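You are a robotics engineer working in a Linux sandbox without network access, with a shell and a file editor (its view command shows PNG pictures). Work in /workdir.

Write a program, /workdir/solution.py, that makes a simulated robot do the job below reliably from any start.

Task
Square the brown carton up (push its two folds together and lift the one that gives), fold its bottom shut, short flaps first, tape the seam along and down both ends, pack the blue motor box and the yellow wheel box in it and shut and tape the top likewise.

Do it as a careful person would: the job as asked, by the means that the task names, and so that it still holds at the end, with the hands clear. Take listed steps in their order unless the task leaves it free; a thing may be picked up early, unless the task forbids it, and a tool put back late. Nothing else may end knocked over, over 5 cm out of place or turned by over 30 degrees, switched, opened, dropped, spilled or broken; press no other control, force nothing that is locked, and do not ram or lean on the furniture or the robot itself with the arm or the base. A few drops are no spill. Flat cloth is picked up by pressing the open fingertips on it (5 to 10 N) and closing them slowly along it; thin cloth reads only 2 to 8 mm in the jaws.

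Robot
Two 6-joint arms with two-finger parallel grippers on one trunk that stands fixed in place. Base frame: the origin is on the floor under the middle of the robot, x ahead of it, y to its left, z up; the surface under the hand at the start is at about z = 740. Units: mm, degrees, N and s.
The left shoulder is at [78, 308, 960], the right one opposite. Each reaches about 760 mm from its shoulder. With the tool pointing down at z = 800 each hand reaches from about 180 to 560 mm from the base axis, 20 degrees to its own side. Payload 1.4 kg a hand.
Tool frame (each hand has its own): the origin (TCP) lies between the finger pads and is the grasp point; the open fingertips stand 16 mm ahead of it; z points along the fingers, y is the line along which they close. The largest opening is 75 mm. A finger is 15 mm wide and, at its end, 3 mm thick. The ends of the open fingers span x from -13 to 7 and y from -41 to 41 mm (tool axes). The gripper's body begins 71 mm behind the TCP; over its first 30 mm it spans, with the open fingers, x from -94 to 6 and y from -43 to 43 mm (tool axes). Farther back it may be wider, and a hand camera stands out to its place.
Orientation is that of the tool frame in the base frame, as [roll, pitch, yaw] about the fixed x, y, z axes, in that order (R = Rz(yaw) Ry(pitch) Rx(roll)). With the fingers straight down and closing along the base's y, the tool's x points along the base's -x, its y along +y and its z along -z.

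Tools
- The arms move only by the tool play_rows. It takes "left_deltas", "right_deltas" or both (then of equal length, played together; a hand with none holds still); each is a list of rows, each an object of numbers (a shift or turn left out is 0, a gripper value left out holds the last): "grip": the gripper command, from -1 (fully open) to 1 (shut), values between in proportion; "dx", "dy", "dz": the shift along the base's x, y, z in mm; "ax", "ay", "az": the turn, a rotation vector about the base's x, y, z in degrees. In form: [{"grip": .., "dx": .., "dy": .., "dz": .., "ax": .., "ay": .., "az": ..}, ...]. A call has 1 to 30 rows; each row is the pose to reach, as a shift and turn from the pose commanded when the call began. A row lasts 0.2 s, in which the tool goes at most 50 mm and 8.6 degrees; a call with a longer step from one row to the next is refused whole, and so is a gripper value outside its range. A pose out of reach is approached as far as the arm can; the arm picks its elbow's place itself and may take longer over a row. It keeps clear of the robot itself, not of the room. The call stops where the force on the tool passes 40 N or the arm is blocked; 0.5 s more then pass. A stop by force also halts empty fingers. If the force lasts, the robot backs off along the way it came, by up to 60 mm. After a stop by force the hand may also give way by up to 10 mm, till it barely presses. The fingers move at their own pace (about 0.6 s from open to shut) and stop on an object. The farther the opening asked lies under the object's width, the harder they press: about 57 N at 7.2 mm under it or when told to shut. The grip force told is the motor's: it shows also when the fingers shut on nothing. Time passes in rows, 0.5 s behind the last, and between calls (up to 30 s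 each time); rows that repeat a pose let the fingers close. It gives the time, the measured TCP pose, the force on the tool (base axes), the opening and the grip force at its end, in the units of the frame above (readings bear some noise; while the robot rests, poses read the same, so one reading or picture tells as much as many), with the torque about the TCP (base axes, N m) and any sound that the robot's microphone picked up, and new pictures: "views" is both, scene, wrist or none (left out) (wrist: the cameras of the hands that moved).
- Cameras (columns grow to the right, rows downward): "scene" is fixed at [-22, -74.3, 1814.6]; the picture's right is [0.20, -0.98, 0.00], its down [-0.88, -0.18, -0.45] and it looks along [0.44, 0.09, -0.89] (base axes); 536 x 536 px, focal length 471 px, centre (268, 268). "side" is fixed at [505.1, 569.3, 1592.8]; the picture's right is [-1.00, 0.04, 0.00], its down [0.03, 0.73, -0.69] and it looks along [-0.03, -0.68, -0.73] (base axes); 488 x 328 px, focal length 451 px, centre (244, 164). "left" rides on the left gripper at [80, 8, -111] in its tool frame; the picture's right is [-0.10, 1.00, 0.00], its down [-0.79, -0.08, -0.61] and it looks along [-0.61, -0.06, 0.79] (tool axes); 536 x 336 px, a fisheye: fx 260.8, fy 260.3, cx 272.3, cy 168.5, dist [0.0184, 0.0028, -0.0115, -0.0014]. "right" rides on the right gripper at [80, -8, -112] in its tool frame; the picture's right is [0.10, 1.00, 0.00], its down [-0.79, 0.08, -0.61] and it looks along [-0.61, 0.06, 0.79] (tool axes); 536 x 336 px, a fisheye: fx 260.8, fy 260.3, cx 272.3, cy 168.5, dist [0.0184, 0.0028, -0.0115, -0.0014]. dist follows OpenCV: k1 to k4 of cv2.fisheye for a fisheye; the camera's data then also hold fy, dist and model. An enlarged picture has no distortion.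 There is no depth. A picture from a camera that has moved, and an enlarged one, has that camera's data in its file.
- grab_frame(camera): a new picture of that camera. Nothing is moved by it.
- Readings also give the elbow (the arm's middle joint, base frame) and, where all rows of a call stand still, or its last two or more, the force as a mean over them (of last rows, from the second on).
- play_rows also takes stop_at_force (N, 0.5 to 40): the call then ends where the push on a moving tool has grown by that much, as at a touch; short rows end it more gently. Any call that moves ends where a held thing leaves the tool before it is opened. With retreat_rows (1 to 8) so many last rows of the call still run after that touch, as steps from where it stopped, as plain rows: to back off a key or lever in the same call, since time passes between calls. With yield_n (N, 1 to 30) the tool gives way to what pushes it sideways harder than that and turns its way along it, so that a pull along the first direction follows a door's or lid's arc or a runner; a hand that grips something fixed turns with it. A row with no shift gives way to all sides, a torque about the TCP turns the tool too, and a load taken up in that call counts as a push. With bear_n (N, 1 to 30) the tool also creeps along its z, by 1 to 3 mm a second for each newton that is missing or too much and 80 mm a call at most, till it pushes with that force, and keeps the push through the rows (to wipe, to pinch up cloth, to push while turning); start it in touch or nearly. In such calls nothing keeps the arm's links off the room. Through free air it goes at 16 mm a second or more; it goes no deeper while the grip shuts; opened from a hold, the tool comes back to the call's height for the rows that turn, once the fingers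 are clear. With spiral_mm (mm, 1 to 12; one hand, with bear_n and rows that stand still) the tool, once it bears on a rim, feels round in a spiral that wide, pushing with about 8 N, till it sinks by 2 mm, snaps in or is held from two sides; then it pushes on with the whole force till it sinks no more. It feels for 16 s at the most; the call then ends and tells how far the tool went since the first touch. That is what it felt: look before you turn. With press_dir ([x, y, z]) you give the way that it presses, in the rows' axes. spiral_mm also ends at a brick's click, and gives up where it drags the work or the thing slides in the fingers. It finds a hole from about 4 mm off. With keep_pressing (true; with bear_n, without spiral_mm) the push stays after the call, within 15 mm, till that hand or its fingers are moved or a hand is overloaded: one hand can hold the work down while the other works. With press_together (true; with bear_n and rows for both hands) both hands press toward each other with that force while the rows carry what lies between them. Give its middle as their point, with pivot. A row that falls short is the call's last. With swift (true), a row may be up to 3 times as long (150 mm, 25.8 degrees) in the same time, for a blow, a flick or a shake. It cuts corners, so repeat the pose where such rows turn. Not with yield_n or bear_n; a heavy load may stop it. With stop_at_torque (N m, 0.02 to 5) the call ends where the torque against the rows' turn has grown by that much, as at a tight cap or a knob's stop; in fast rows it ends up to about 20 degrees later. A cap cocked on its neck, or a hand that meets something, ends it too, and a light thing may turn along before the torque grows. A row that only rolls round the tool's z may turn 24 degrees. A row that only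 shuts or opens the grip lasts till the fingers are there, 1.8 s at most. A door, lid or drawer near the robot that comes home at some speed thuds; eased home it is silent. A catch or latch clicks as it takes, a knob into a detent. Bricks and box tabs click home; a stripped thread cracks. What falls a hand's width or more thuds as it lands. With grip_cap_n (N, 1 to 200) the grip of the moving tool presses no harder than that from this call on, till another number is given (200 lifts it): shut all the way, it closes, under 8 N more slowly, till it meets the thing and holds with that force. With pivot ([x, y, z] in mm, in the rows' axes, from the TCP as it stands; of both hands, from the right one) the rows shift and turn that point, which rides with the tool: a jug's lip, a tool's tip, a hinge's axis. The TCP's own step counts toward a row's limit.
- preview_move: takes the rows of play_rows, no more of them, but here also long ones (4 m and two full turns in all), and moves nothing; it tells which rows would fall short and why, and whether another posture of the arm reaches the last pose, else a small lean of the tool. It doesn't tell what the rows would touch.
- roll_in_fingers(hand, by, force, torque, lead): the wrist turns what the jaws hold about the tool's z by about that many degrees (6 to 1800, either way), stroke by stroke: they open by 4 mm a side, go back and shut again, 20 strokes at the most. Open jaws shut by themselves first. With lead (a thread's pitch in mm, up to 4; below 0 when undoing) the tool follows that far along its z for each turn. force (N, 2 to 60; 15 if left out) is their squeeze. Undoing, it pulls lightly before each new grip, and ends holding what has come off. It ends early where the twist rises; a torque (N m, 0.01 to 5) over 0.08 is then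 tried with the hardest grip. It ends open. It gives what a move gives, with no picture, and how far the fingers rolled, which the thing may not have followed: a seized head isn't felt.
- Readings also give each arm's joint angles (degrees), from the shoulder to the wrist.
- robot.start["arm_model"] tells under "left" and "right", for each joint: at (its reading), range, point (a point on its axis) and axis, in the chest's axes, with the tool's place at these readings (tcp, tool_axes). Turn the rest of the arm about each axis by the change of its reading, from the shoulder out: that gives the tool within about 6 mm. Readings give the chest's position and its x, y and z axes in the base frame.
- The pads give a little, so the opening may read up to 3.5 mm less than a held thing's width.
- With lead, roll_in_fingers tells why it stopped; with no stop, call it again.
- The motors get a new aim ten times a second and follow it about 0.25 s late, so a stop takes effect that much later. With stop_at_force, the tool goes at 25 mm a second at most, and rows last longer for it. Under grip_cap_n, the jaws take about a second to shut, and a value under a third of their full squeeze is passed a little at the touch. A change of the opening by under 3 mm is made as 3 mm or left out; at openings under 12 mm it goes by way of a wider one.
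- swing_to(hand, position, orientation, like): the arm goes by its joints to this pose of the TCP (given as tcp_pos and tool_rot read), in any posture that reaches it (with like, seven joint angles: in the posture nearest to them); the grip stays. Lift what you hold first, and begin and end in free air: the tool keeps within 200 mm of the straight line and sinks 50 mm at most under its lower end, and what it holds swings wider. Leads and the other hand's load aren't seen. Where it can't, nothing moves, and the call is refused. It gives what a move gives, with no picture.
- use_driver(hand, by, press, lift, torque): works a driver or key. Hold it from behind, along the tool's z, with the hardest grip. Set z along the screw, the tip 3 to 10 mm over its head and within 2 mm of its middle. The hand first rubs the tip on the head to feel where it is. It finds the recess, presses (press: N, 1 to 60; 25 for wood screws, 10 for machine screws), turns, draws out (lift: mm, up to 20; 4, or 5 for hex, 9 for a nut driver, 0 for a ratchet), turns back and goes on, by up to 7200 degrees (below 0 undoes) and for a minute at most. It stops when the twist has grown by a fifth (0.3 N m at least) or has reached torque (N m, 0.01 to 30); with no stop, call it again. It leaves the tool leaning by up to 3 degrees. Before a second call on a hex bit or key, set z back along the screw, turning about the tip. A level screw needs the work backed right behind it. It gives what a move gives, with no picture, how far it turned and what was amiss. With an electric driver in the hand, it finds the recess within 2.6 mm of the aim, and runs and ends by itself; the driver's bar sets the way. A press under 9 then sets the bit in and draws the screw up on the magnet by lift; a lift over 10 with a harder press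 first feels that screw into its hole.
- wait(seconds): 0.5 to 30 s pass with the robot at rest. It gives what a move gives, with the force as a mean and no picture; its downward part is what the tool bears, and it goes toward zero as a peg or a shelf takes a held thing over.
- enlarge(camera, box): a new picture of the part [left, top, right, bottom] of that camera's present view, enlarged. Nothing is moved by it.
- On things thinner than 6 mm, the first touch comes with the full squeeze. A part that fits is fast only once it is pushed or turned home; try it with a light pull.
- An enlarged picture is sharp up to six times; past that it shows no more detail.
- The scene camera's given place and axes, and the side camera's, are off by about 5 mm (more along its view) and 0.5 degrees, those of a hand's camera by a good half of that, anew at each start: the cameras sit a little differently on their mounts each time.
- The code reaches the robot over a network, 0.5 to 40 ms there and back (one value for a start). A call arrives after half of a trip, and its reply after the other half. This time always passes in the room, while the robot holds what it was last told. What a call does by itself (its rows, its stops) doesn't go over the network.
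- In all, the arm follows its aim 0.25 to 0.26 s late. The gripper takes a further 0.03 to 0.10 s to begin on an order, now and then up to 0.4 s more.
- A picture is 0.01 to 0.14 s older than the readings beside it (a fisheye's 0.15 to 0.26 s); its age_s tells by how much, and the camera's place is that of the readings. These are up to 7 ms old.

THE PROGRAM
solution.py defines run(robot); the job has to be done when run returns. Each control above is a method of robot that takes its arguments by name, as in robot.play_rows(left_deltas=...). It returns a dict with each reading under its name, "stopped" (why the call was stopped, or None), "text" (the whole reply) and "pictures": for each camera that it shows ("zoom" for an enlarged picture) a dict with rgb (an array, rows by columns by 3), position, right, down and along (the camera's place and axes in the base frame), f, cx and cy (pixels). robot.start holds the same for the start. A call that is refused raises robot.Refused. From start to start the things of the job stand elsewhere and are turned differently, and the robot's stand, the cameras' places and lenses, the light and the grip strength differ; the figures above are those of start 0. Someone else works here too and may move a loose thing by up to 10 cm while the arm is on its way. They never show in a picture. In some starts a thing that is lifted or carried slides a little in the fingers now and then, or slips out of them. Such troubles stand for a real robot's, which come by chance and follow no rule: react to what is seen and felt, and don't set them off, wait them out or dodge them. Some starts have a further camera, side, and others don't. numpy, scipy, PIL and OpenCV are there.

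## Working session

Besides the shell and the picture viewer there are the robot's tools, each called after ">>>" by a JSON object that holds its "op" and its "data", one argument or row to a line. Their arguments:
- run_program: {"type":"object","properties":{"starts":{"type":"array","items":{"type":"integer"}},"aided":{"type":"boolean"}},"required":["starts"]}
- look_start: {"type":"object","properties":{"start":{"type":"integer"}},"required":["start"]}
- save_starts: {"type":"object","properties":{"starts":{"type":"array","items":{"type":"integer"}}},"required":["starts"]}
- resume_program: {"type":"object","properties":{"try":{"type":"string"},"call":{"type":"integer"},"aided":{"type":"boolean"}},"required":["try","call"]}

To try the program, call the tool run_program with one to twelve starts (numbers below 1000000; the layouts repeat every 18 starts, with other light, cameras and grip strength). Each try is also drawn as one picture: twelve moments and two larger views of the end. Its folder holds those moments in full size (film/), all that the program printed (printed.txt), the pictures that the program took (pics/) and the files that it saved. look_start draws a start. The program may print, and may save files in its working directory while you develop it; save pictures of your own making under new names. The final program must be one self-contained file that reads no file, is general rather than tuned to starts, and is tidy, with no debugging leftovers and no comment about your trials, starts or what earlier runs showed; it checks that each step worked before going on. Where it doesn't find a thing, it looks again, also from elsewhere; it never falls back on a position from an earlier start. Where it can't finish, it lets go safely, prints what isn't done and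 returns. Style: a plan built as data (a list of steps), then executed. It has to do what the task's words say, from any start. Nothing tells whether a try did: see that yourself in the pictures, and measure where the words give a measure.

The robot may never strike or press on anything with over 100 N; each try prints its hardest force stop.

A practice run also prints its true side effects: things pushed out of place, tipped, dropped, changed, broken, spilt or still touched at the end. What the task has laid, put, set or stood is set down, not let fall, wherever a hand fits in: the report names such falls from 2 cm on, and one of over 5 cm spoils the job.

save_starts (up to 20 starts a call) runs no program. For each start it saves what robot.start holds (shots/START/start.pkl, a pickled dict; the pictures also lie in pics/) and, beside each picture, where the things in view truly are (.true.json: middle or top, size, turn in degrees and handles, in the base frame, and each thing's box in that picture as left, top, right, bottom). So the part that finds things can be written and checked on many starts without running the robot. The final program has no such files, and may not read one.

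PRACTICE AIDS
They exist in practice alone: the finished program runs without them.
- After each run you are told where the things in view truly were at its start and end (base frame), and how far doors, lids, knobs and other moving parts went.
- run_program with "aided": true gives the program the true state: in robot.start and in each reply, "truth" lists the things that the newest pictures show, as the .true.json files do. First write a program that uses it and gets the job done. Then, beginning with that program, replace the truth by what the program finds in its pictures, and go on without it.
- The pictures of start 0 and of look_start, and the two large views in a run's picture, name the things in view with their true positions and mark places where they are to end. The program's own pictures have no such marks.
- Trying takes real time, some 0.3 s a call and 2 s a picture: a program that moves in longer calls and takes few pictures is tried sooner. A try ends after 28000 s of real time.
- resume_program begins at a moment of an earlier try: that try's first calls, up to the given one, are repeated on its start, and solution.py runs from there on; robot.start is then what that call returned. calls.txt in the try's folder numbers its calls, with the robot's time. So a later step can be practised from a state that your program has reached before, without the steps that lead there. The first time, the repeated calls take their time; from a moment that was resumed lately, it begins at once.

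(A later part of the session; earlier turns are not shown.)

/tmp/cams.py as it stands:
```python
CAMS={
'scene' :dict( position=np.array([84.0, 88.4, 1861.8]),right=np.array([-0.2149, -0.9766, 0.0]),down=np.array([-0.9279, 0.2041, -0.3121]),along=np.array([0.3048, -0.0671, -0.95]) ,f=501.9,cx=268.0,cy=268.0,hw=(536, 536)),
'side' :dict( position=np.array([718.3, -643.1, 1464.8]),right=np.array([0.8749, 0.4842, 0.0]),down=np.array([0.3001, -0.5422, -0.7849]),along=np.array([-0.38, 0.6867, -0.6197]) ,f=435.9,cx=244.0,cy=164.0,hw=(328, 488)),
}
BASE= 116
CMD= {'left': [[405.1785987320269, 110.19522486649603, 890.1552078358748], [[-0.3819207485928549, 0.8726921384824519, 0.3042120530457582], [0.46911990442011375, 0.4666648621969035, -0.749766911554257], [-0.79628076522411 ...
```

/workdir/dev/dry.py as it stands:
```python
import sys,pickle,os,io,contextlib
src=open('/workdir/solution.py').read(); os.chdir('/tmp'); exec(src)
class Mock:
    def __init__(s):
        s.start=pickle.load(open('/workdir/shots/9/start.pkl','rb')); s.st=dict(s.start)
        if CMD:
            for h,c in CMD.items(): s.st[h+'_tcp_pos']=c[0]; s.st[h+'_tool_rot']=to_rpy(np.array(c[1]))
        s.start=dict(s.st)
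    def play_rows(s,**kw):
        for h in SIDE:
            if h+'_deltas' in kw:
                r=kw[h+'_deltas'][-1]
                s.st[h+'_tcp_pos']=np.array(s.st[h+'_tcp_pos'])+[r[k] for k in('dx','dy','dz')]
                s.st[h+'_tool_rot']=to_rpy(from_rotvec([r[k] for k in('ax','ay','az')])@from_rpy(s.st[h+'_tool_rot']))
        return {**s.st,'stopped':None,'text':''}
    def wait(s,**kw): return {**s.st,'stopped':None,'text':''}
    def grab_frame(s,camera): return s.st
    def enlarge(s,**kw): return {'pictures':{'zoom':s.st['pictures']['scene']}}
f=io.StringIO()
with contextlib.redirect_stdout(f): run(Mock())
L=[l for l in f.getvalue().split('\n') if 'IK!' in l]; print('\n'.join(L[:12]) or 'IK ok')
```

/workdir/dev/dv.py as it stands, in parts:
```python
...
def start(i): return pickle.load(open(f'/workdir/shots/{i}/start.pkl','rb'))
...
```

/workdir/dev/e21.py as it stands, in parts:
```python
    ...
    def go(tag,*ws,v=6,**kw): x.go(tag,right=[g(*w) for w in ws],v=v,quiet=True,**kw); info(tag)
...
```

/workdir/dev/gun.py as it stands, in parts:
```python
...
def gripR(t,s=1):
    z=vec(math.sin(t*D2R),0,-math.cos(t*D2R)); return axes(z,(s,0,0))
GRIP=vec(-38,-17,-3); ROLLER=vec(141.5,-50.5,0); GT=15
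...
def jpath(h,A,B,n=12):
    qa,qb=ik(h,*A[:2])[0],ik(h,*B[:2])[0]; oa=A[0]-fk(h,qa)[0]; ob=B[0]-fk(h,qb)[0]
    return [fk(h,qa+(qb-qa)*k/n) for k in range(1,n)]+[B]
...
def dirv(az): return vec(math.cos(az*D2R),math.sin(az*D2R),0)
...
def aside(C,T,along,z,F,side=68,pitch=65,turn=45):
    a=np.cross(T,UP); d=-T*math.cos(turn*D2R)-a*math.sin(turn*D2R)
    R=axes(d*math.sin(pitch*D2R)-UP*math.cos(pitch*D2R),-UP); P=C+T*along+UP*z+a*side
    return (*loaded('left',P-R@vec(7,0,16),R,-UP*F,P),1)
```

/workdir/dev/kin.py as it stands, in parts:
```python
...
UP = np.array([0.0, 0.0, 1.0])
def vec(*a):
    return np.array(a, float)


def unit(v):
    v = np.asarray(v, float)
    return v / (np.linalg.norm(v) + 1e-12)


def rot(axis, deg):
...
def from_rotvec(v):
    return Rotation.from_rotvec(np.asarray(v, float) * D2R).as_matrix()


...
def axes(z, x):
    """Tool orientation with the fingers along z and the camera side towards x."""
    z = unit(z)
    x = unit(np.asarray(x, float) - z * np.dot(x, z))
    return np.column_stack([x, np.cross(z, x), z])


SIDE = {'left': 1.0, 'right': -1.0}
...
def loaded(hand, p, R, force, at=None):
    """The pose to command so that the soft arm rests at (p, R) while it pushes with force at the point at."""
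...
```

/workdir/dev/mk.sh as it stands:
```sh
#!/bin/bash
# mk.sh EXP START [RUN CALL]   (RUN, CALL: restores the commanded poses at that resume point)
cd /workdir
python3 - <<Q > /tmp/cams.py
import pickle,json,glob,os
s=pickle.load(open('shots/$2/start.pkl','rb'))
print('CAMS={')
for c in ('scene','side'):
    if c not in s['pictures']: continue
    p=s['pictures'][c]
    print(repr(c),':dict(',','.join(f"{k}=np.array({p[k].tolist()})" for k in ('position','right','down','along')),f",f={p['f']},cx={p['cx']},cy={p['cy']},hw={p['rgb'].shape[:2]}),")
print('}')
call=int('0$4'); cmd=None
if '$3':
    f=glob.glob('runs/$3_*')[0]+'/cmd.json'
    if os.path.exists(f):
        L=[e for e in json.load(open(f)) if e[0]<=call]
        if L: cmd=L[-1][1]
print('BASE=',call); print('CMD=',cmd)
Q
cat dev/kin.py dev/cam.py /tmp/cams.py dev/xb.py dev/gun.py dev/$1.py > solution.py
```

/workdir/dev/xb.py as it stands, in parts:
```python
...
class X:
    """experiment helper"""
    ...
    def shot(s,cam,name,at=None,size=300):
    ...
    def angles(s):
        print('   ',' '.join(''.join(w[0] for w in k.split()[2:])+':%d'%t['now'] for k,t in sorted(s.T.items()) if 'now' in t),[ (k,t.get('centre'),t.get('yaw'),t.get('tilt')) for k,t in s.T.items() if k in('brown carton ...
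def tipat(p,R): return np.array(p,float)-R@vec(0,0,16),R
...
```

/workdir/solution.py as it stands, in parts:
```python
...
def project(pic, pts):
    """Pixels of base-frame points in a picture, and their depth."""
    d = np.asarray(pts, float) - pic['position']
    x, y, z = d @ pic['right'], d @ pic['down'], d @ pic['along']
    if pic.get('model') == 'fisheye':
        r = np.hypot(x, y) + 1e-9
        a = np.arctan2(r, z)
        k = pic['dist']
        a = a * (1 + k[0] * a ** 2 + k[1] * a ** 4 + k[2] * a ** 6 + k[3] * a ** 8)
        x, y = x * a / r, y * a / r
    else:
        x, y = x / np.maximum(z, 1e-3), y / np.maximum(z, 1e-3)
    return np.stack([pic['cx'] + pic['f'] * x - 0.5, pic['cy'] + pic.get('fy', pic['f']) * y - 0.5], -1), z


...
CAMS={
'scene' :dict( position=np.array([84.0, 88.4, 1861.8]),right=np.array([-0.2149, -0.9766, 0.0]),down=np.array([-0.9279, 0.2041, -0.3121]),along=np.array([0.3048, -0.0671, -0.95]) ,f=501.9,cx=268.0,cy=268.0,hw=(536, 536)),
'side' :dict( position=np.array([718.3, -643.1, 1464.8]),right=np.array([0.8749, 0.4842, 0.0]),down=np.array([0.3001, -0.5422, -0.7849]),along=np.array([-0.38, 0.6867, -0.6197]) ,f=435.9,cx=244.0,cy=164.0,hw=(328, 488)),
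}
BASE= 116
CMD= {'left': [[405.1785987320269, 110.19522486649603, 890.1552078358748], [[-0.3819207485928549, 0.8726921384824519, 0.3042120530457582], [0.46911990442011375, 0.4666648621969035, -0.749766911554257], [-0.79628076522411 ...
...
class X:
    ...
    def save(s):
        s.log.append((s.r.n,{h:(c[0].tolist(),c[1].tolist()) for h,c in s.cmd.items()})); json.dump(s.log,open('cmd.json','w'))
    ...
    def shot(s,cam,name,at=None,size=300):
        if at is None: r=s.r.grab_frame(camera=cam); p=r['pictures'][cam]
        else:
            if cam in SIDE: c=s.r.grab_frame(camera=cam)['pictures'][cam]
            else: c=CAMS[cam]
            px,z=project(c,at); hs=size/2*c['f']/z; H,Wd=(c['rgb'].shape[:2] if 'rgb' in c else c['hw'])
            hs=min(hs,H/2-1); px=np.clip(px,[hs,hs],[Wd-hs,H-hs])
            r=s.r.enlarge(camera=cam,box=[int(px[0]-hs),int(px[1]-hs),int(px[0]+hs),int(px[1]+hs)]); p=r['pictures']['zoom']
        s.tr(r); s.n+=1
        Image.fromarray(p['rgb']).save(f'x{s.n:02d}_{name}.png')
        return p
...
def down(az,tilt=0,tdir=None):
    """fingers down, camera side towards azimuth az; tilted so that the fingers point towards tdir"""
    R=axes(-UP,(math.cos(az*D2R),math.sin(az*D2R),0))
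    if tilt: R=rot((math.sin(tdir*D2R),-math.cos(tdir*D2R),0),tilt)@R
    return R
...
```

View /workdir/v/a.png

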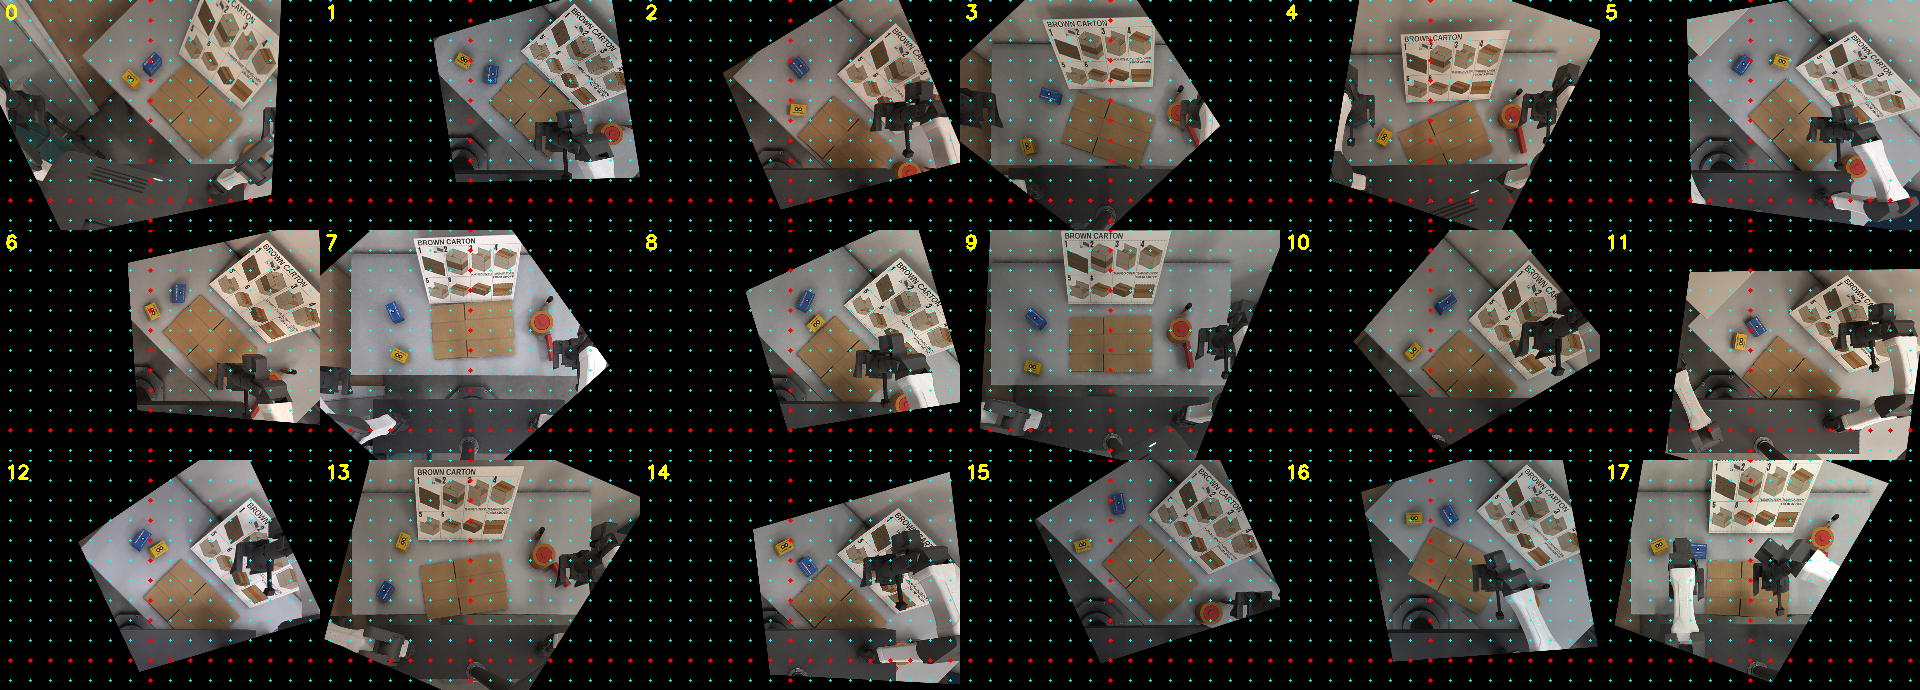

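```bash
cd /workdir; cat runs/043*/calls.txt | tail -2; cat > dev/e22.py <<'E'
def run(robot):
    x=X(robot)
    def look(at=(430,10,880),size=600):
        x.shot('side','d',at=at,size=size); T=dict(x.T); x.shot('scene','s',at=at,size=size); x.T={**T,**x.T}; x.angles(); print(x.T.get('brown carton inside'))
    C=vec(429,14,0); T=dirv(159)
    G=rot(UP,90); g=vec(475,-389,769); R=G@gripR(GT); p=g+G@GRIP
    pc=loaded('right',p,R,UP*4.0,g+G@vec(25,0,0))
    x.go('l',left=[aside(C,T,10,935,0),aside(C,T,10,1000,0)],quiet=True)
    x.go('g',right=jpath('right',x.cmd['right'],(pc[0]+UP*80,pc[1])),quiet=True)
    x.go('g',right=[(pc[0]+UP*10,pc[1]),(p,R)],v=8)
    x.go('g',right=(p,R,-0.2),hold=3,quiet=True)
    x.go('g',right=(p+UP*120,R),quiet=True); print(x.T.get('red tape gun'))
    def cp(h,psi,gap=0,up=0,F=0.5):
        s=SIDE[h]; T=dirv(psi)*s; a=np.cross(T,UP)
        P=C+T*(124+3+gap)+a*62+UP*(895+up)
        z=unit(-UP-T*0.5+(a*s*0.2 if h=='right' and psi<0 else 0)+dirv(psi-90)*(0.9 if h=='right' else 0.6*(160-psi)/70))
        R=axes(z,-dirv(psi-90) if h=='right' else -unit(C-vec(60,300,0)))
        return (*loaded(h,*tipat(P,R),-T*F),1)
    x.go('a',**{h:jpath(h,x.cmd[h],cp(h,159,25,90,0)) for h in SIDE},quiet=True)
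    x.go('b',**{h:[cp(h,159,25,0,0),cp(h,159,0)] for h in SIDE},v=15); look()
    x.go('c',**{h:[cp(h,psi) for psi in range(152,88,-7)] for h in SIDE},v=12); look()
    x.go('b',**{h:[cp(h,89,25,0,0),cp(h,89,40,90,0)] for h in SIDE},v=15,quiet=True); look()
E
bash dev/mk.sh e22 9 043 140; python3 dev/dry.py
```

```text
139 260.1 s enlarge
140 260.2 s enlarge
  IK! a right (-35.00684416807694, 35) [ 10.7  64.1  13.8  99.4  44.2 -47.7]
  IK! b right (-31.710623513637003, 0) [ 10.7  65.3  13.8  98.2  44.2 -47.7]
```

```bash
mkdir -p /workdir/src; cd /workdir; cat > src/10_geometry.py <<'E'
import math
from collections import namedtuple

import cv2
import numpy as np
from scipy.spatial.transform import Rotation

# ----------------------------------------------------------------------------------------- geometry
# Lengths are in mm, angles in degrees and forces in N, all in the base frame.

D2R = math.pi / 180
UP = np.array([0.0, 0.0, 1.0])
FLAT = np.array([1.0, 1.0, 0.0])
TABLE = 740.0


def vec(*values):
    return np.array(values, float)


def size(v):
    return np.linalg.norm(v, axis=-1)


def unit(v):
    v = np.asarray(v, float)
    return v / (size(v)[..., None] + 1e-12)


def dot(a, b):
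    return np.sum(a * b, -1)


def sin(angle):
    return np.sin(np.multiply(angle, D2R))


def cos(angle):
    return np.cos(np.multiply(angle, D2R))


def atan2(y, x):
    return np.arctan2(y, x) / D2R


def wrap(angle, period=360):
    return (angle + period / 2) % period - period / 2


def mix(a, b, angle):
    """The direction a, turned by an angle towards the direction b at right angles to it."""
    return a * cos(angle)[..., None] + b * sin(angle)[..., None]


def heading(angle):
    return mix(vec(1, 0, 0), vec(0, 1, 0), angle)


def bearing(v):
    return atan2(v[..., 1], v[..., 0])


def turn(rotvec):
    rotvec = np.asarray(rotvec, float)
    return Rotation.from_rotvec(rotvec.reshape(-1, 3) * D2R).as_matrix().reshape(rotvec.shape + (3,))


def turn_between(start, end):
    return Rotation.from_matrix(end @ start.T).as_rotvec() / D2R


def axes(z, x):
    """The orientation whose z axis is z and whose x axis is as near to x as it can be."""
    z = unit(z)
    x = unit(x - z * dot(x, z))
    return np.column_stack([x, np.cross(z, x), z])


Solid = namedtuple('Solid', 'centre axes half')


def block(centre, yaw, *lengths):
    return Solid(centre, turn(UP * yaw), vec(*lengths) / 2)


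def distance(points, solids):
    """Signed distance from each point to the nearest solid."""
    flat = points.reshape(-1, 3).astype(np.float32)
    best = np.full(len(flat), 500, np.float32)
    for centre, R, half in solids:
        x, y, z = np.abs(R.T.astype(np.float32) @ flat.T - (centre @ R).astype(np.float32)[:, None]) \
            - half.astype(np.float32)[:, None]
        outside = np.sqrt(np.maximum(x, 0) ** 2 + np.maximum(y, 0) ** 2 + np.maximum(z, 0) ** 2)
        np.minimum(best, outside + np.minimum(np.maximum(np.maximum(x, y), z), 0), out=best)
    return best.reshape(points.shape[:-1])


def search(cost, start, spread, rounds=10, crowd=120, shrink=0.72):
    """Minimises a cost that rates many candidates at once, by a narrowing random search."""
    noise = np.random.default_rng(0)
    best = np.atleast_2d(np.asarray(start, float))
    for i in range(rounds):
        parents = best[noise.integers(len(best), size=crowd)]
        tried = np.vstack([best, parents + noise.normal(size=parents.shape) * spread * shrink ** i])
        best = tried[np.argsort(cost(tried))[:4]]
    return best[0]


E
cat > src/20_arm.py <<'E'
# ---------------------------------------------------------------------------------------- arm model

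SIDE = {'left': 1.0, 'right': -1.0}
OTHER = {'left': 'right', 'right': 'left'}
MOUNT = {hand: vec(60, 300 * side, 960) for hand, side in SIDE.items()}
LOWEST, HIGHEST = vec(-148, -88, 22, -88, 2, -118), vec(173, 118, 175, 88, 178, 118)
SHOULDER, UPPER_ARM, FOREARM, CRANK, WRIST = 20.0, 264.0, 252.2, 13.76, 74.0
TOOL = vec(44.5, 0, 166.1)
STIFFNESS = vec(245, 240, 135, 17, 15, 10) * 1000 * D2R    # N mm for each degree
WIDEST = 75.0
TIP = vec(2, 0, 12)                                        # middle of the shut fingers' end
TRUNK = [block(vec(25, 0, 865), 0, 270, 840, 64), block(vec(-60, 0, 1350), 0, 90, 90, 1000)] \
    + [block(mount - UP * 20, 0, 110, 110, 130) for mount in MOUNT.values()]

# The hand as balls (x, y, z, radius) in the tool frame; a finger's y counts from its pad.
FINGER = np.array([(x, y, z, r) for xs, y, z, r in (
    ((2, -8), 3, -6, 5), ((2, -12, -26), 4, -22, 6), ((0, -21, -42), 9, -41, 10),
    ((-5, -30, -55, -78), 15, -61, 15)) for x in xs], float)
PALM = np.array([(x, y, -83, 14) for x in (-7, -32, -57, -81) for y in (-31, 0, 31)] + [
    (-44.5, 0, -112, 31), (-44.5, 0, -145, 36), (-44.5, 0, -192, 62),
    (15, 0, -115, 13), (50, 0, -118, 13), (88, 0, -122, 24)], float)
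LIMBS = ((1, 0.6, 45), (1, 1.0, 52), (2, 0.25, 42), (2, 0.5, 42), (2, 0.75, 42), (2, 1.0, 45))

Chain = namedtuple('Chain', 'tcp R origins axes')


def chain(hand, q):
    """Tool pose, joint origins and joint axes for joint angles."""
    side = SIDE[hand]
    q = np.moveaxis(np.asarray(q, float), -1, 0)
    out = heading(-side * q[0])
    across = np.cross(UP, out)
    pitch = q[1] + q[2] + q[3]
    shoulder = MOUNT[hand] + SHOULDER * out
    elbow = shoulder + UPPER_ARM * mix(UP, out, q[1])
    wrist = elbow + FOREARM * mix(UP, out, q[1] + q[2] - CRANK)
    hub = wrist + WRIST * mix(UP, out, pitch)
    under = mix(UP, out, pitch + 90)
    z = mix(mix(UP, out, pitch), across, side * (q[4] - 90))
    x = mix(under, np.cross(z, under), -side * q[5])
    R = np.stack([x, np.cross(z, x), z], -1)
    return Chain(hub + R @ TOOL, R, np.stack([MOUNT[hand] + 0 * out, shoulder, elbow, wrist, hub, hub], -2),
                 np.stack([-side * UP + 0 * out, across, across, across, -side * under, -side * z], -2))


def joints(hand, tcp, R):
    """Joint angles for a tool pose, and how much farther the arm could stretch."""
    side = SIDE[hand]
    hub = tcp - R @ TOOL - MOUNT[hand]
    out = unit(hub * FLAT)
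    x, z = R[..., 0], R[..., 2]
    pitch = atan2(dot(z, out), z[..., 2]) % 360
    ahead = dot(hub, out) - SHOULDER - WRIST * sin(pitch)
    above = hub[..., 2] - WRIST * cos(pitch)
    span = np.hypot(ahead, above)
    bend = np.arccos(np.clip((span ** 2 - UPPER_ARM ** 2 - FOREARM ** 2) / (2 * UPPER_ARM * FOREARM), -1, 1)) / D2R
    lift = atan2(ahead, above) - atan2(FOREARM * sin(bend), UPPER_ARM + FOREARM * cos(bend))
    swing = np.arcsin(np.clip(dot(z, np.cross(UP, out)), -1, 1)) / D2R
    under = mix(UP, out, pitch + 90)
    roll = atan2(dot(np.cross(under, x), z), dot(under, x))
    q = np.stack([-side * bearing(hub), lift, bend + CRANK, pitch - lift - bend - CRANK,
                  90 + side * swing, -side * roll], -1)
    return q, UPPER_ARM + FOREARM - span


def give(links, at, force):
    """How far the soft joints must be told beyond their angles to push with a force at a point."""
    return dot(np.cross(links.axes, at[..., None, :] - links.origins), force[..., None, :]) / STIFFNESS


def slack(q):
    return np.minimum(q - LOWEST, HIGHEST - q).min(-1)


def hull(links, width, load=()):
    """Centres and radii of balls that cover the hand, what it holds and the arm."""
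    fingers = [(FINGER + vec(0, width / 2, 0, 0)) * vec(1, sign, 1, 1) for sign in (1, -1)]
    balls = np.vstack(fingers + [PALM, np.reshape(load, (-1, 4))])
    centres = links.tcp[..., None, :] + balls[:, :3] @ np.swapaxes(links.R, -1, -2)
    o = links.origins
    limbs = np.stack([o[..., k, :] * (1 - u) + o[..., k + 1, :] * u for k, u, _ in LIMBS], -2)
    return np.concatenate([centres, limbs], -2), np.append(balls[:, 3], [r for _, _, r in LIMBS])


def arm_solids(hand, q, width=WIDEST):
    """An arm as an obstacle for the other one."""
    links = chain(hand, q)
    parts = [Solid(links.tcp + links.R @ vec(*centre), links.R, vec(*half)) for centre, half in (
        ((-10, 0, -8), (20, width / 2 + 10, 24)), ((-42, 0, -62), (52, max(45, width / 2 + 30), 32)),
        ((-44, 0, -165), (50, 50, 75)), ((50, 0, -120), (55, 20, 20)))]
    for k in (1, 2, 3):
        a, b = links.origins[k:k + 2]
        parts.append(Solid((a + b) / 2, axes(b - a, links.axes[k]), vec(40, 40, size(b - a) / 2 + 35)))
    return parts


E
cat > src/30_plan.py <<'E'
# ---------------------------------------------------------------------------------- motion planning

# One station of a stroke: where the working point of the hand is, the tool's usual orientation there,
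# the force with which it pushes, the jaws' opening, and the shape that the carton has by then.
Station = namedtuple('Station', 'at R push width solids', defaults=(0 * UP, 0.0, ()))
Stroke = namedtuple('Stroke', 'q widths margin cost')


def shortfall(margin, wanted):
    return np.maximum(wanted - margin, 0) ** 2 + 12 * np.maximum(-margin, 0) ** 2


def aim(hand, stations, room, point=TIP, lean=(0, 0, 0), drift=1.0, load=(), weight=None, rounds=10):
    """Joint commands for a stroke. The tool may depart from its usual orientation by up to lean about
    its own axes, so as to keep within the joints' ranges and clear of the room; drift is how much
    that departure may change along the stroke. Weight is (tool point, N) of what the hand carries."""
    at, usual, push = (np.array([station[k] for station in stations], float) for k in range(3))
    along = np.linspace(-1, 1, len(stations))[:, None] * drift
    lean = vec(*lean)

    def rate(choice):
        away = choice[:, None, :3] + choice[:, None, 3:] * along
        tilt = away[..., :2] / np.maximum(size(away[..., :2]), 1)[..., None]
        away = np.concatenate([tilt, np.clip(away[..., 2:], -1, 1)], -1) * lean
        R = usual @ turn(away * FLAT) @ turn(away * UP)
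        q, stretch = joints(hand, at - R @ point, R)
        links = chain(hand, q)
        told = q + give(links, at, push)
        if weight:
            told = told + give(links, links.tcp + links.R @ weight[0], UP * weight[1])
        free = np.minimum(np.minimum(slack(q), slack(told)), 0.6 * stretch)
        far, near = [], []
        for k, station in enumerate(stations):
            centres, radii = hull(Chain(*(part[:, k] for part in links)), station.width, load)
            far.append((distance(centres, room) - radii).min(-1))
            near.append((distance(centres, station.solids) - radii).min(-1))
        far, near = np.stack(far, 1), np.stack(near, 1)
        cost = (shortfall(free, 12) + 0.5 * shortfall(0.6 * stretch, 12) + shortfall(far / 2, 12)
                + shortfall(near, 12) + 0.002 * dot(away * vec(1, 1, 0.4), away)).mean(1) \
            + 0.002 * (np.diff(q, axis=1) ** 2).sum((1, 2))
        return told, np.minimum(free, np.minimum(far, near + 3)).min(1), cost

    choice = np.zeros(6)
    if lean.any():
        choice = search(lambda c: rate(c)[2], choice, vec(0.6, 0.6, 0.5, 0.2, 0.2, 0.15), rounds)
    told, margin, cost = rate(choice[None])
    return Stroke(told[0], [station.width for station in stations], margin[0], cost[0])


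def route(hand, start, goal, room, width, load=()):
    """A curve in joint space through free air, and its least clearance away from its ends."""
    t = np.linspace(0, 1, 31)[:, None]
    wanted = np.minimum(45, 8 + 300 * np.minimum(t, 1 - t))[:, 0]

    def rate(bulge):
        q = start + (goal - start) * t + 3 * t * (1 - t) * ((1 - t) * bulge[:, None, :6] + t * bulge[:, None, 6:])
        centres, radii = hull(chain(hand, q), width, load)
        clear = (distance(centres, room) - radii).min(-1)
        travel = size(np.diff(centres[:, :, 0], axis=1)).sum(1)
        cost = (shortfall(clear, wanted) + 10 * shortfall(slack(q), 6)).mean(1) \
            + 0.01 * travel + 0.001 * dot(bulge, bulge)
        return q, clear, cost

    bulge = np.zeros(12)
    if (rate(bulge[None])[1][0] < 0.8 * wanted).any():
        raised = [np.tile(vec(0, -25, 5, 0, 0, 0) * k, 2) for k in range(3)]
        bulge = search(lambda b: rate(b)[2], raised, 20, rounds=9, crowd=70, shrink=0.78)
    q, clear, _ = rate(bulge[None])
    return q[0], clear[0, 3:-3].min()


E
cat > /tmp/t.py <<'E'
import time,glob
old={}; exec(open('/workdir/dev/kin.py').read(),old)
exec(''.join(open(f).read() for f in sorted(glob.glob('/workdir/src/[123]*.py'))))
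rng=np.random.default_rng(1)
for h in SIDE:
    q=rng.uniform([-60,0,40,-60,20,-100],[60,60,120,60,160,100],(5,6))
    c=chain(h,q); 
    print(max(abs(old['fk'](h,qq)[0]-c.tcp[i]).max()+abs(old['fk'](h,qq)[1]-c.R[i]).max() for i,qq in enumerate(q)), abs(joints(h,c.tcp,c.R)[0]-q).max())
    F=vec(3,-5,8); at=c.tcp+c.R[...,2]*16
    c2=chain(h,q+give(c,at,F)); print(max(abs(old['loaded'](h,c.tcp[i],c.R[i],F)[0]-c2.tcp[i]).max() for i in range(5)))
t=time.time(); s=aim('left',[Station(vec(400,100+10*k,900),axes(-UP,vec(-1,0,0))) for k in range(8)],TRUNK*3,lean=(40,40,100)); print(time.time()-t,s.margin,s.cost)
E
python3 /tmp/t.py
```

```text
3.7958480803013117e-10 6.110667527536862e-13
0.004349029169816276
2.3904955792630744e-10 4.405364961712621e-13
0.004873507417642031
0.07309389114379883 15.211330358163494 0.0420068324073012
```

```bash
cd /workdir; cat > src/40_hands.py <<'E'
# -------------------------------------------------------------------------------------------- hands

class Trouble(Exception):
    """A step did not go as it should."""


class Hands:
    """Plays joint paths as rows, and keeps the readings and the commanded poses."""

    def __init__(self, robot):
        self.robot = robot
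        self.read = dict(robot.start)
        self.told = {hand: self.pose(hand) for hand in SIDE}
        self.heard = ''

    def pose(self, hand):
        return (np.array(self.read[hand + '_tcp_pos'], float),
                Rotation.from_euler('xyz', self.read[hand + '_tool_rot'], degrees=True).as_matrix())

    def q(self, hand):
        return joints(hand, *self.told[hand])[0]

    def width(self, hand):
        return self.read[hand + '_width']

    def note(self, reply):
        self.read.update(reply)
        self.heard += ''.join(line for line in reply['text'].split('\n') if line.startswith('heard'))

    def wait(self, seconds):
        self.note(self.robot.wait(seconds=seconds))

    def send(self, rows, grip=None, **options):
        """Plays lists of tool poses, one pose a row."""
        for first in range(0, len(next(iter(rows.values()))), 30):
            call = {}
            for hand, poses in rows.items():
                tcp, R = self.told[hand]
                call[hand + '_deltas'] = [
                    dict(zip(('dx', 'dy', 'dz', 'ax', 'ay', 'az'), map(float, [*(p - tcp), *turn_between(R, Q)])),
                         **({} if grip is None else {'grip': float(grip)})) for p, Q in poses[first:first + 30]]
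            reply = self.robot.play_rows(**call, **options)
            self.note(reply)
            if reply['stopped'] or 'out of reach' in reply['text']:
                for hand in SIDE if 'measured one' in reply['text'] else rows:
                    self.told[hand] = self.pose(hand)
                raise Trouble(reply['stopped'] or 'a pose was out of reach')
            for hand, poses in rows.items():
                self.told[hand] = poses[first:first + 30][-1]

    def follow(self, paths, pace=10, rest=0):
        """Moves the hands in step through lists of joint angles, by at most pace mm a row."""
        goals = {hand: chain(hand, np.reshape(path, (-1, 6))) for hand, path in paths.items()}
        rows = {hand: [self.told[hand]] for hand in paths}
        for k in range(len(next(iter(goals.values())).tcp)):
            legs = {hand: (*rows[hand][-1], goal.tcp[k] - rows[hand][-1][0],
                           turn_between(rows[hand][-1][1], goal.R[k])) for hand, goal in goals.items()}
            count = math.ceil(max(max(size(shift) / pace, size(twist) / min(7, 2 + pace / 4), 1e-3)
                                  for _, _, shift, twist in legs.values()))
            for hand, (p, R, shift, twist) in legs.items():
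                rows[hand] += [(p + shift * i / count, turn(twist * i / count) @ R) for i in range(1, count + 1)]
        self.send({hand: poses[1:] + poses[-1:] * rest for hand, poses in rows.items()})

    def shift(self, shifts, pace=10, rest=0):
        self.follow({hand: joints(hand, self.told[hand][0] + by, self.told[hand][1])[0]
                     for hand, by in shifts.items()}, pace, rest)

    def jaws(self, hands, width):
        self.send({hand: [self.told[hand]] * 4 for hand in hands}, 1 - 2 * width / WIDEST)


E
cat > src/50_things.py <<'E'
# ------------------------------------------------------------------------------------------- things

HALF_LONG, HALF_WIDE, CARD, FLAP = 120.0, 85.0, 4.0, 86.0     # inside, to the hinges
WALL = 94.0                                                    # between a short wall's two hinges
RIM = {'bottom': TABLE + FLAP + CARD - 1 + WALL, 'top': TABLE + 2 * CARD + WALL}


class Carton(namedtuple('Carton', 'centre yaw end short long', defaults=(0.0, 0.0))):
    """The squared carton, standing with its bottom or top end up. Yaw is the way of its long axis,
    towards the left; short and long are the angles of the upper flaps."""

    @property
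    def rim(self):
        return RIM[self.end]

    @property
    def along(self):
        return heading(self.yaw)

    @property
    def across(self):
        return heading(self.yaw - 90)

    def hinge(self, kind, side):
        """Middle of an upper flap's hinge, and the level direction in which the flap folds."""
        if kind == 'short':
            return self.centre + side * HALF_LONG * self.along + self.rim * UP, -side * self.along
        return self.centre + side * HALF_WIDE * self.across + (self.rim + CARD) * UP, -side * self.across

    def solids(self):
        parts = []
        for kind, breadth, angle in (('short', 2 * HALF_WIDE, self.short), ('long', 2 * HALF_LONG, self.long)):
            for side in (1, -1):
                hinge, inward = self.hinge(kind, side)
                drop = hinge[2] - TABLE
                parts.append(Solid(hinge - inward * CARD / 2 - UP * drop / 2, axes(UP, inward),
                                   vec(CARD / 2, breadth / 2 + CARD, drop / 2)))
                R = axes(mix(UP, inward, angle), mix(UP, inward, angle + 90))
                parts.append(Solid(hinge + R @ vec(-CARD / 2, 0, FLAP / 2), R, vec(CARD, breadth - 6, FLAP) / 2))
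        return parts

    def bulk(self):
        height = self.rim + 2 * CARD + FLAP * max(cos(self.long), cos(self.short), 0) - TABLE
        return [block(self.centre + UP * (TABLE + height / 2), self.yaw,
                      2 * (HALF_LONG + CARD), 2 * (HALF_WIDE + CARD), height)]


class Box(namedtuple('Box', 'centre yaw lengths')):
    def bulk(self):
        return [block(self.centre + UP * (TABLE + self.lengths[2] / 2), self.yaw, *self.lengths)]


BOXES = {'blue motor box': (85.0, 52.0, 48.0), 'yellow wheel box': (75.0, 50.0, 40.0)}

# The tape gun in its own frame: x from the handle to the head, z along the roll's axle.
GUN_HEIGHT = TABLE + 29
HUB, ROLLER, GUN_MASS = vec(36, 8.5, 0), vec(141.5, -50.5, 0), vec(25, 0, 0)
GUN_GRIP, GUN_TOOL = vec(-38, -17, -3), axes(mix(-UP, vec(1, 0, 0), 15), vec(1, 0, 0))
GUN_WEIGHT, ROLLER_RADIUS = 4.0, 12.0
GUN_BALLS = np.array([(x, -17, -3, 19) for x in (-138, -105, -72)] + [(36, 8.5, 0, 58), (90, -25, 0, 34)]
                     + [(141.5, -50.5, z, 12) for z in (-18, 18)], float)


class Gun(namedtuple('Gun', 'centre yaw')):
    """The tape gun, lying on its side."""

    def place(self, point):
        return self.centre + UP * GUN_HEIGHT + turn(UP * self.yaw) @ point

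    def bulk(self):
        return [block(self.place(vec(*middle)), self.yaw, *lengths) for middle, lengths in (
            ((36, 8.5, -2), (104, 104, 54)), ((-88, -17, -5), (130, 24, 44)), ((115, -35, 0), (80, 56, 56)))]


class Bench(namedtuple('Bench', 'foot inward')):
    """The table, given by the middle of the board's foot and the way from the front edge to it."""
    DEPTH = 400.0

    def inset(self, points):
        """How far points lie inside the table's front edge."""
        return dot((points - self.foot) * FLAT, self.inward) + self.DEPTH

    def bulk(self):
        R = axes(mix(UP, self.inward, 20), self.inward)
        return [Solid(self.foot * FLAT + UP * TABLE + R @ vec(30, 0, 140), R, vec(32, 214, 145)),
                block(vec(0, 0, TABLE - 200), 0, 4000, 4000, 400)]


E
cat > src/70_job.py <<'E'
# ---------------------------------------------------------------------------------------------- job

def leaning(hand, at, z):
    """A tool orientation with the camera turned towards the arm's mount, or down."""
    return axes(z, unit((MOUNT[hand] - at) * FLAT) - 0.8 * UP)


class Job:
    def __init__(self, robot):
        self.hands = Hands(robot)
        self.bench = self.carton = self.gun = None
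        self.boxes = {}
        self.load = {hand: () for hand in SIDE}

    # ---- moving about

    def room(self, without=()):
        things = [self.bench, self.gun, *self.boxes.values()]
        return TRUNK + [solid for thing in things if thing is not None and not any(thing is w for w in without)
                        for solid in thing.bulk()]

    def travel(self, goals):
        """Brings the hands through free air to their joint angles, one after the other."""
        hands = self.hands
        room = self.room() + self.carton.bulk()
        options = []
        for order in (list(goals), list(goals)[::-1])[:len(goals)]:
            q = {hand: hands.q(hand) for hand in SIDE}
            legs = []
            for hand in order:
                other = arm_solids(OTHER[hand], q[OTHER[hand]], hands.width(OTHER[hand]))
                legs.append((hand, *route(hand, q[hand], goals[hand], room + other, hands.width(hand), self.load[hand])))
                q[hand] = goals[hand]
            options.append((min(clear for _, _, clear in legs), legs))
            if options[-1][0] > 12:
                break
        clear, legs = max(options, key=lambda option: option[0])
        self.log('route', round(clear))
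        if clear < -3:
            raise Trouble('no free way for the arm')
        for hand, path, _ in legs:
            hands.follow({hand: path[2::2]}, pace=35)

    def checked(self, strokes):
        self.log('margins', {hand: (round(s.margin), round(s.cost)) for hand, s in strokes.items()})
        if min(stroke.margin for stroke in strokes.values()) < -3:
            raise Trouble('the hands cannot reach there')
        return strokes

    def start(self, strokes, width):
        """Sets the jaws and goes to the first station of the strokes."""
        self.checked(strokes)
        self.hands.jaws(strokes, width)
        self.travel({hand: stroke.q[0] for hand, stroke in strokes.items()})

    def play(self, strokes, first, last=None, pace=10, rest=0):
        self.hands.follow({hand: stroke.q[first:last] for hand, stroke in strokes.items()}, pace, rest)

    # ---- turning the carton

    def couple_strokes(self, carton, yaw):
        """Two finger tips push on opposite walls, off their middles, and so turn the carton."""
        way = np.sign(yaw - carton.yaw)
        steps = np.linspace(carton.yaw, yaw, 2 + int(abs(yaw - carton.yaw) / 12))
        options = []
        for long_wall in (False, True):
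            strokes = {}
            for hand, side in SIDE.items():
                def station(angle, gap=0, rise=0):
                    now = carton._replace(yaw=angle)
                    if long_wall:
                        inward = -side * way * now.across
                        at = side * 92 * now.along - inward * (HALF_WIDE + CARD + 3 + gap)
                    else:
                        inward = -side * now.along
                        at = -side * way * 60 * now.across - inward * (HALF_LONG + CARD + 3 + gap)
                    at = carton.centre + at + UP * (carton.rim - 25 + rise)
                    outward = unit((at - MOUNT[hand]) * FLAT)
                    return Station(at, leaning(hand, at, inward + 0.7 * outward - UP), 0.5 * inward, 0, now.solids())
                stations = [station(steps[0], 45, 30), station(steps[0], 20)] + [station(a) for a in steps] \
                    + [station(yaw, 20), station(yaw, 45, 30)]
                strokes[hand] = aim(hand, stations, self.room(), lean=(50, 50, 110))
            options.append(strokes)
        return min(options, key=lambda strokes: sum(stroke.cost for stroke in strokes.values()))

    def couple(self, yaw):
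        strokes = self.couple_strokes(self.carton, yaw)
        self.start(strokes, 0)
        self.play(strokes, 1)
        self.carton = self.carton._replace(yaw=yaw)

    def swing_strokes(self, before, pins):
        """Two finger tips hold the carton by its end walls like an axle. Pins are (point, yaw, gap, force)."""
        strokes = {}
        for hand, side in SIDE.items():
            stations = []
            for at, yaw, gap, force in pins:
                inward = -side * heading(yaw)
                stations.append(Station(at - inward * (HALF_LONG + CARD + 2 + gap),
                                        axes(inward, -heading(yaw - 90)), force * inward))
            strokes[hand] = aim(hand, stations, self.room(), lean=(14, 14, 120), rounds=14)
        return strokes


E
cat > dev/head.py <<'E'

# ===== dev =====
import json
from PIL import Image
np.set_printoptions(precision=1,suppress=True,linewidth=170)
class Count:
    def __init__(s,r): s.r=r; s.n=BASE; s.start=r.start; s.Refused=getattr(r,'Refused',Exception); s.T={}; s.tr(r.start)
    def tr(s,r):
        for t in r.get('truth') or []: s.T[t['name']]=t
    def __getattr__(s,k):
        f=getattr(s.r,k)
        def g(**kw):
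            s.n+=1; r=f(**kw); s.tr(r); return r
        return g
class Dev(Job):
    def __init__(s,robot):
        s.r=Count(robot); super().__init__(s.r); s.k=0; s.cl=[]
        if CMD: s.hands.told={h:(np.array(c[0]),np.array(c[1])) for h,c in CMD.items()}
        send=s.hands.send
        def wrapped(*a,**k):
            try: send(*a,**k)
            finally:
                s.cl.append((s.r.n,{h:(c[0].tolist(),c[1].tolist()) for h,c in s.hands.told.items()})); json.dump(s.cl,open('cmd.json','w'))
        s.hands.send=wrapped
        s.cl.append((s.r.n,{h:(c[0].tolist(),c[1].tolist()) for h,c in s.hands.told.items()})); json.dump(s.cl,open('cmd.json','w'))
    def log(s,*a): print('  ',*a)
    def st(s,tag,hs=SIDE):
        o=f'[{s.r.n}] {tag}'
        for h in hs:
            p,R=s.hands.pose(h); c=s.hands.told[h]
            o+=f" |{h[0]} p{p} e{p-c[0]} F{np.array(s.hands.read[h+'_contact_force'])} w{s.hands.width(h):.1f}"
        print(o,s.hands.heard); s.hands.heard=''
    def shot(s,cam,at,sz=500):
        if cam not in CAMS: return
        c=CAMS[cam]; d=np.asarray(at,float)-c['position']; z=d@c['along']; px=np.array([c['cx']+c['f']*(d@c['right'])/z,c['cy']+c['f']*(d@c['down'])/z])
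        H,W=c['hw']; hs=min(sz/2*c['f']/z,H/2-1); px=np.clip(px,[hs,hs],[W-hs,H-hs])
        p=s.r.enlarge(camera=cam,box=[int(px[0]-hs),int(px[1]-hs),int(px[0]+hs),int(px[1]+hs)])['pictures']['zoom']
        s.k+=1; Image.fromarray(p['rgb']).save(f'x{s.k:02d}_{cam[:2]}.png')
    def peek(s,at=None,sz=500,cams=('side','scene')):
        if at is None: at=s.carton.centre+UP*860
        s.r.T={}
        for c in cams: s.shot(c,at,sz)
        T=s.r.T; i=T.get('brown carton inside',{})
        print(f'  [{s.r.n}]',' '.join(''.join(w[0] for w in k.split()[2:])+':%d'%t['now'] for k,t in sorted(T.items()) if 'now' in t),'in',i.get('top'),i.get('yaw'),'front',*[T.get('brown carton',{}).get(k) for k in('centre','tilt')],*[(k[0],T[k]['centre'],T[k]['yaw']) for k in BOXES if k in T])
E
cat > dev/mk2.sh <<'E'
#!/bin/bash
# mk2.sh EXP START [RUN CALL]: solution.py = src/*.py + dev/head.py + dev/EXP.py
cd /workdir
python3 - <<Q > /tmp/cams.py
import pickle,json,glob,os
s=pickle.load(open('shots/$2/start.pkl','rb'))
print('CAMS={')
for c in ('scene','side'):
    if c not in s['pictures']: continue
    p=s['pictures'][c]
    print(repr(c),':dict(',','.join(f"{k}=np.array({p[k].tolist()})" for k in ('position','right','down','along')),f",f={p['f']},cx={p['cx']},cy={p['cy']},hw={p['rgb'].shape[:2]}),")
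print('}')
call=int('0$4'); cmd=None
if '$3':
    f=glob.glob('runs/$3_*')[0]+'/cmd.json'
    if os.path.exists(f):
        L=[e for e in json.load(open(f)) if e[0]<=call]
        if L: cmd=L[-1][1]
print('BASE=',call); print('CMD=',cmd)
Q
cat src/*.py /tmp/cams.py dev/head.py dev/$1.py > solution.py
E
cat > dev/dry2.py <<'E'
import sys,pickle,os,time
src=open('/workdir/solution.py').read(); os.chdir('/tmp'); exec(src)
class Mock:
    def __init__(s):
        s.start=pickle.load(open('/workdir/shots/9/start.pkl','rb')); s.st=dict(s.start)
        if CMD:
            for h,c in CMD.items(): s.st[h+'_tcp_pos']=c[0]; s.st[h+'_tool_rot']=Rotation.from_matrix(np.array(c[1])).as_euler('xyz',degrees=True)
        s.start=dict(s.st)
    def play_rows(s,**kw):
        for h in SIDE:
            if h+'_deltas' in kw:
                r=kw[h+'_deltas'][-1]
                s.st[h+'_tcp_pos']=np.array(s.st[h+'_tcp_pos'])+[r[k] for k in('dx','dy','dz')]
                s.st[h+'_tool_rot']=Rotation.from_matrix(turn([r[k] for k in('ax','ay','az')])@Rotation.from_euler('xyz',s.st[h+'_tool_rot'],degrees=True).as_matrix()).as_euler('xyz',degrees=True)
                if 'grip' in r: s.st[h+'_width']=37.5*(1-r['grip'])
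        return {**s.st,'stopped':None,'text':''}
    def wait(s,**kw): return {**s.st,'stopped':None,'text':''}
    def grab_frame(s,camera): return s.st
    def enlarge(s,**kw): return {'pictures':{'zoom':s.st['pictures']['scene']}}
Dev.peek=Dev.st=lambda *a,**k:None
t=time.time(); run(Mock()); print('dry ok %.0f s'%(time.time()-t))
E
cat > dev/f1.py <<'E'
def run(robot):
    j=Dev(robot); H=j.hands
    j.bench=Bench(vec(683,0,0),vec(1,0,0)); j.carton=Carton(vec(429,14,0),159,'bottom',90,90)
    j.boxes={'blue motor box':Box(vec(545,365,0),-132,BOXES['blue motor box']),'yellow wheel box':Box(vec(311,380,0),75,BOXES['yellow wheel box'])}
    H.shift({'left':UP*120},15)
    g=Gun(vec(475,-389,0),90); R=turn(UP*90)@GUN_TOOL; p=g.place(GUN_GRIP)
    load=np.column_stack([(GUN_BALLS[:,:3]-GUN_GRIP)@GUN_TOOL,GUN_BALLS[:,3]]); w=((GUN_MASS-GUN_GRIP)@GUN_TOOL,4.0)
    j.load['right']=load
    s={'right':aim('right',[Station(p+UP*h,R,width=22) for h in (70,10,-6)],[],point=0*UP,weight=w)}
    j.travel({'right':s['right'].q[0]}); j.play(s,1,pace=8)
    H.follow({'right':joints('right',p,R)[0]}); H.jaws(['right'],45); H.shift({'right':UP*90},20); j.load['right']=(); j.gun=g
    j.couple(90); j.st('coupled'); j.peek()
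    C=j.carton.centre; n=j.carton.across
    P=C-n*15+UP*(876-40)
    pins=[(P+UP*30,90,50,0),(P,90,18,0),(P,90,0,0),(P,90,0,5),(P+UP*40,90,0,5),(P*FLAT+UP*900,90,0,5),(P*FLAT+UP*835,90,0,5),(P*FLAT+UP*835,90,0,0),(P*FLAT+UP*835,90,20,0),(P*FLAT+UP*865,90,50,0)]
    s=j.swing_strokes(j.carton,pins); j.start(s,0); j.play(s,1,4,pace=6,rest=2); j.st('pinched'); j.peek()
    j.play(s,4,5,pace=5); j.st('up'); j.peek()
    j.play(s,5,6,pace=5); j.st('up'); j.peek(cams=['side']); H.wait(0.5); j.peek(cams=['side']); H.wait(3); j.peek()
    j.play(s,6,7,pace=5); j.st('down'); j.peek()
    j.play(s,7); j.peek()
E
bash dev/mk2.sh f1 9 043 140; python3 dev/dry2.py
```

```text
   route 39
   margins {'left': (11, 7), 'right': (8, 18)}
   route 38
   margins {'left': (11, 5), 'right': (11, 6)}
   route 55
dry ok 1 s
```

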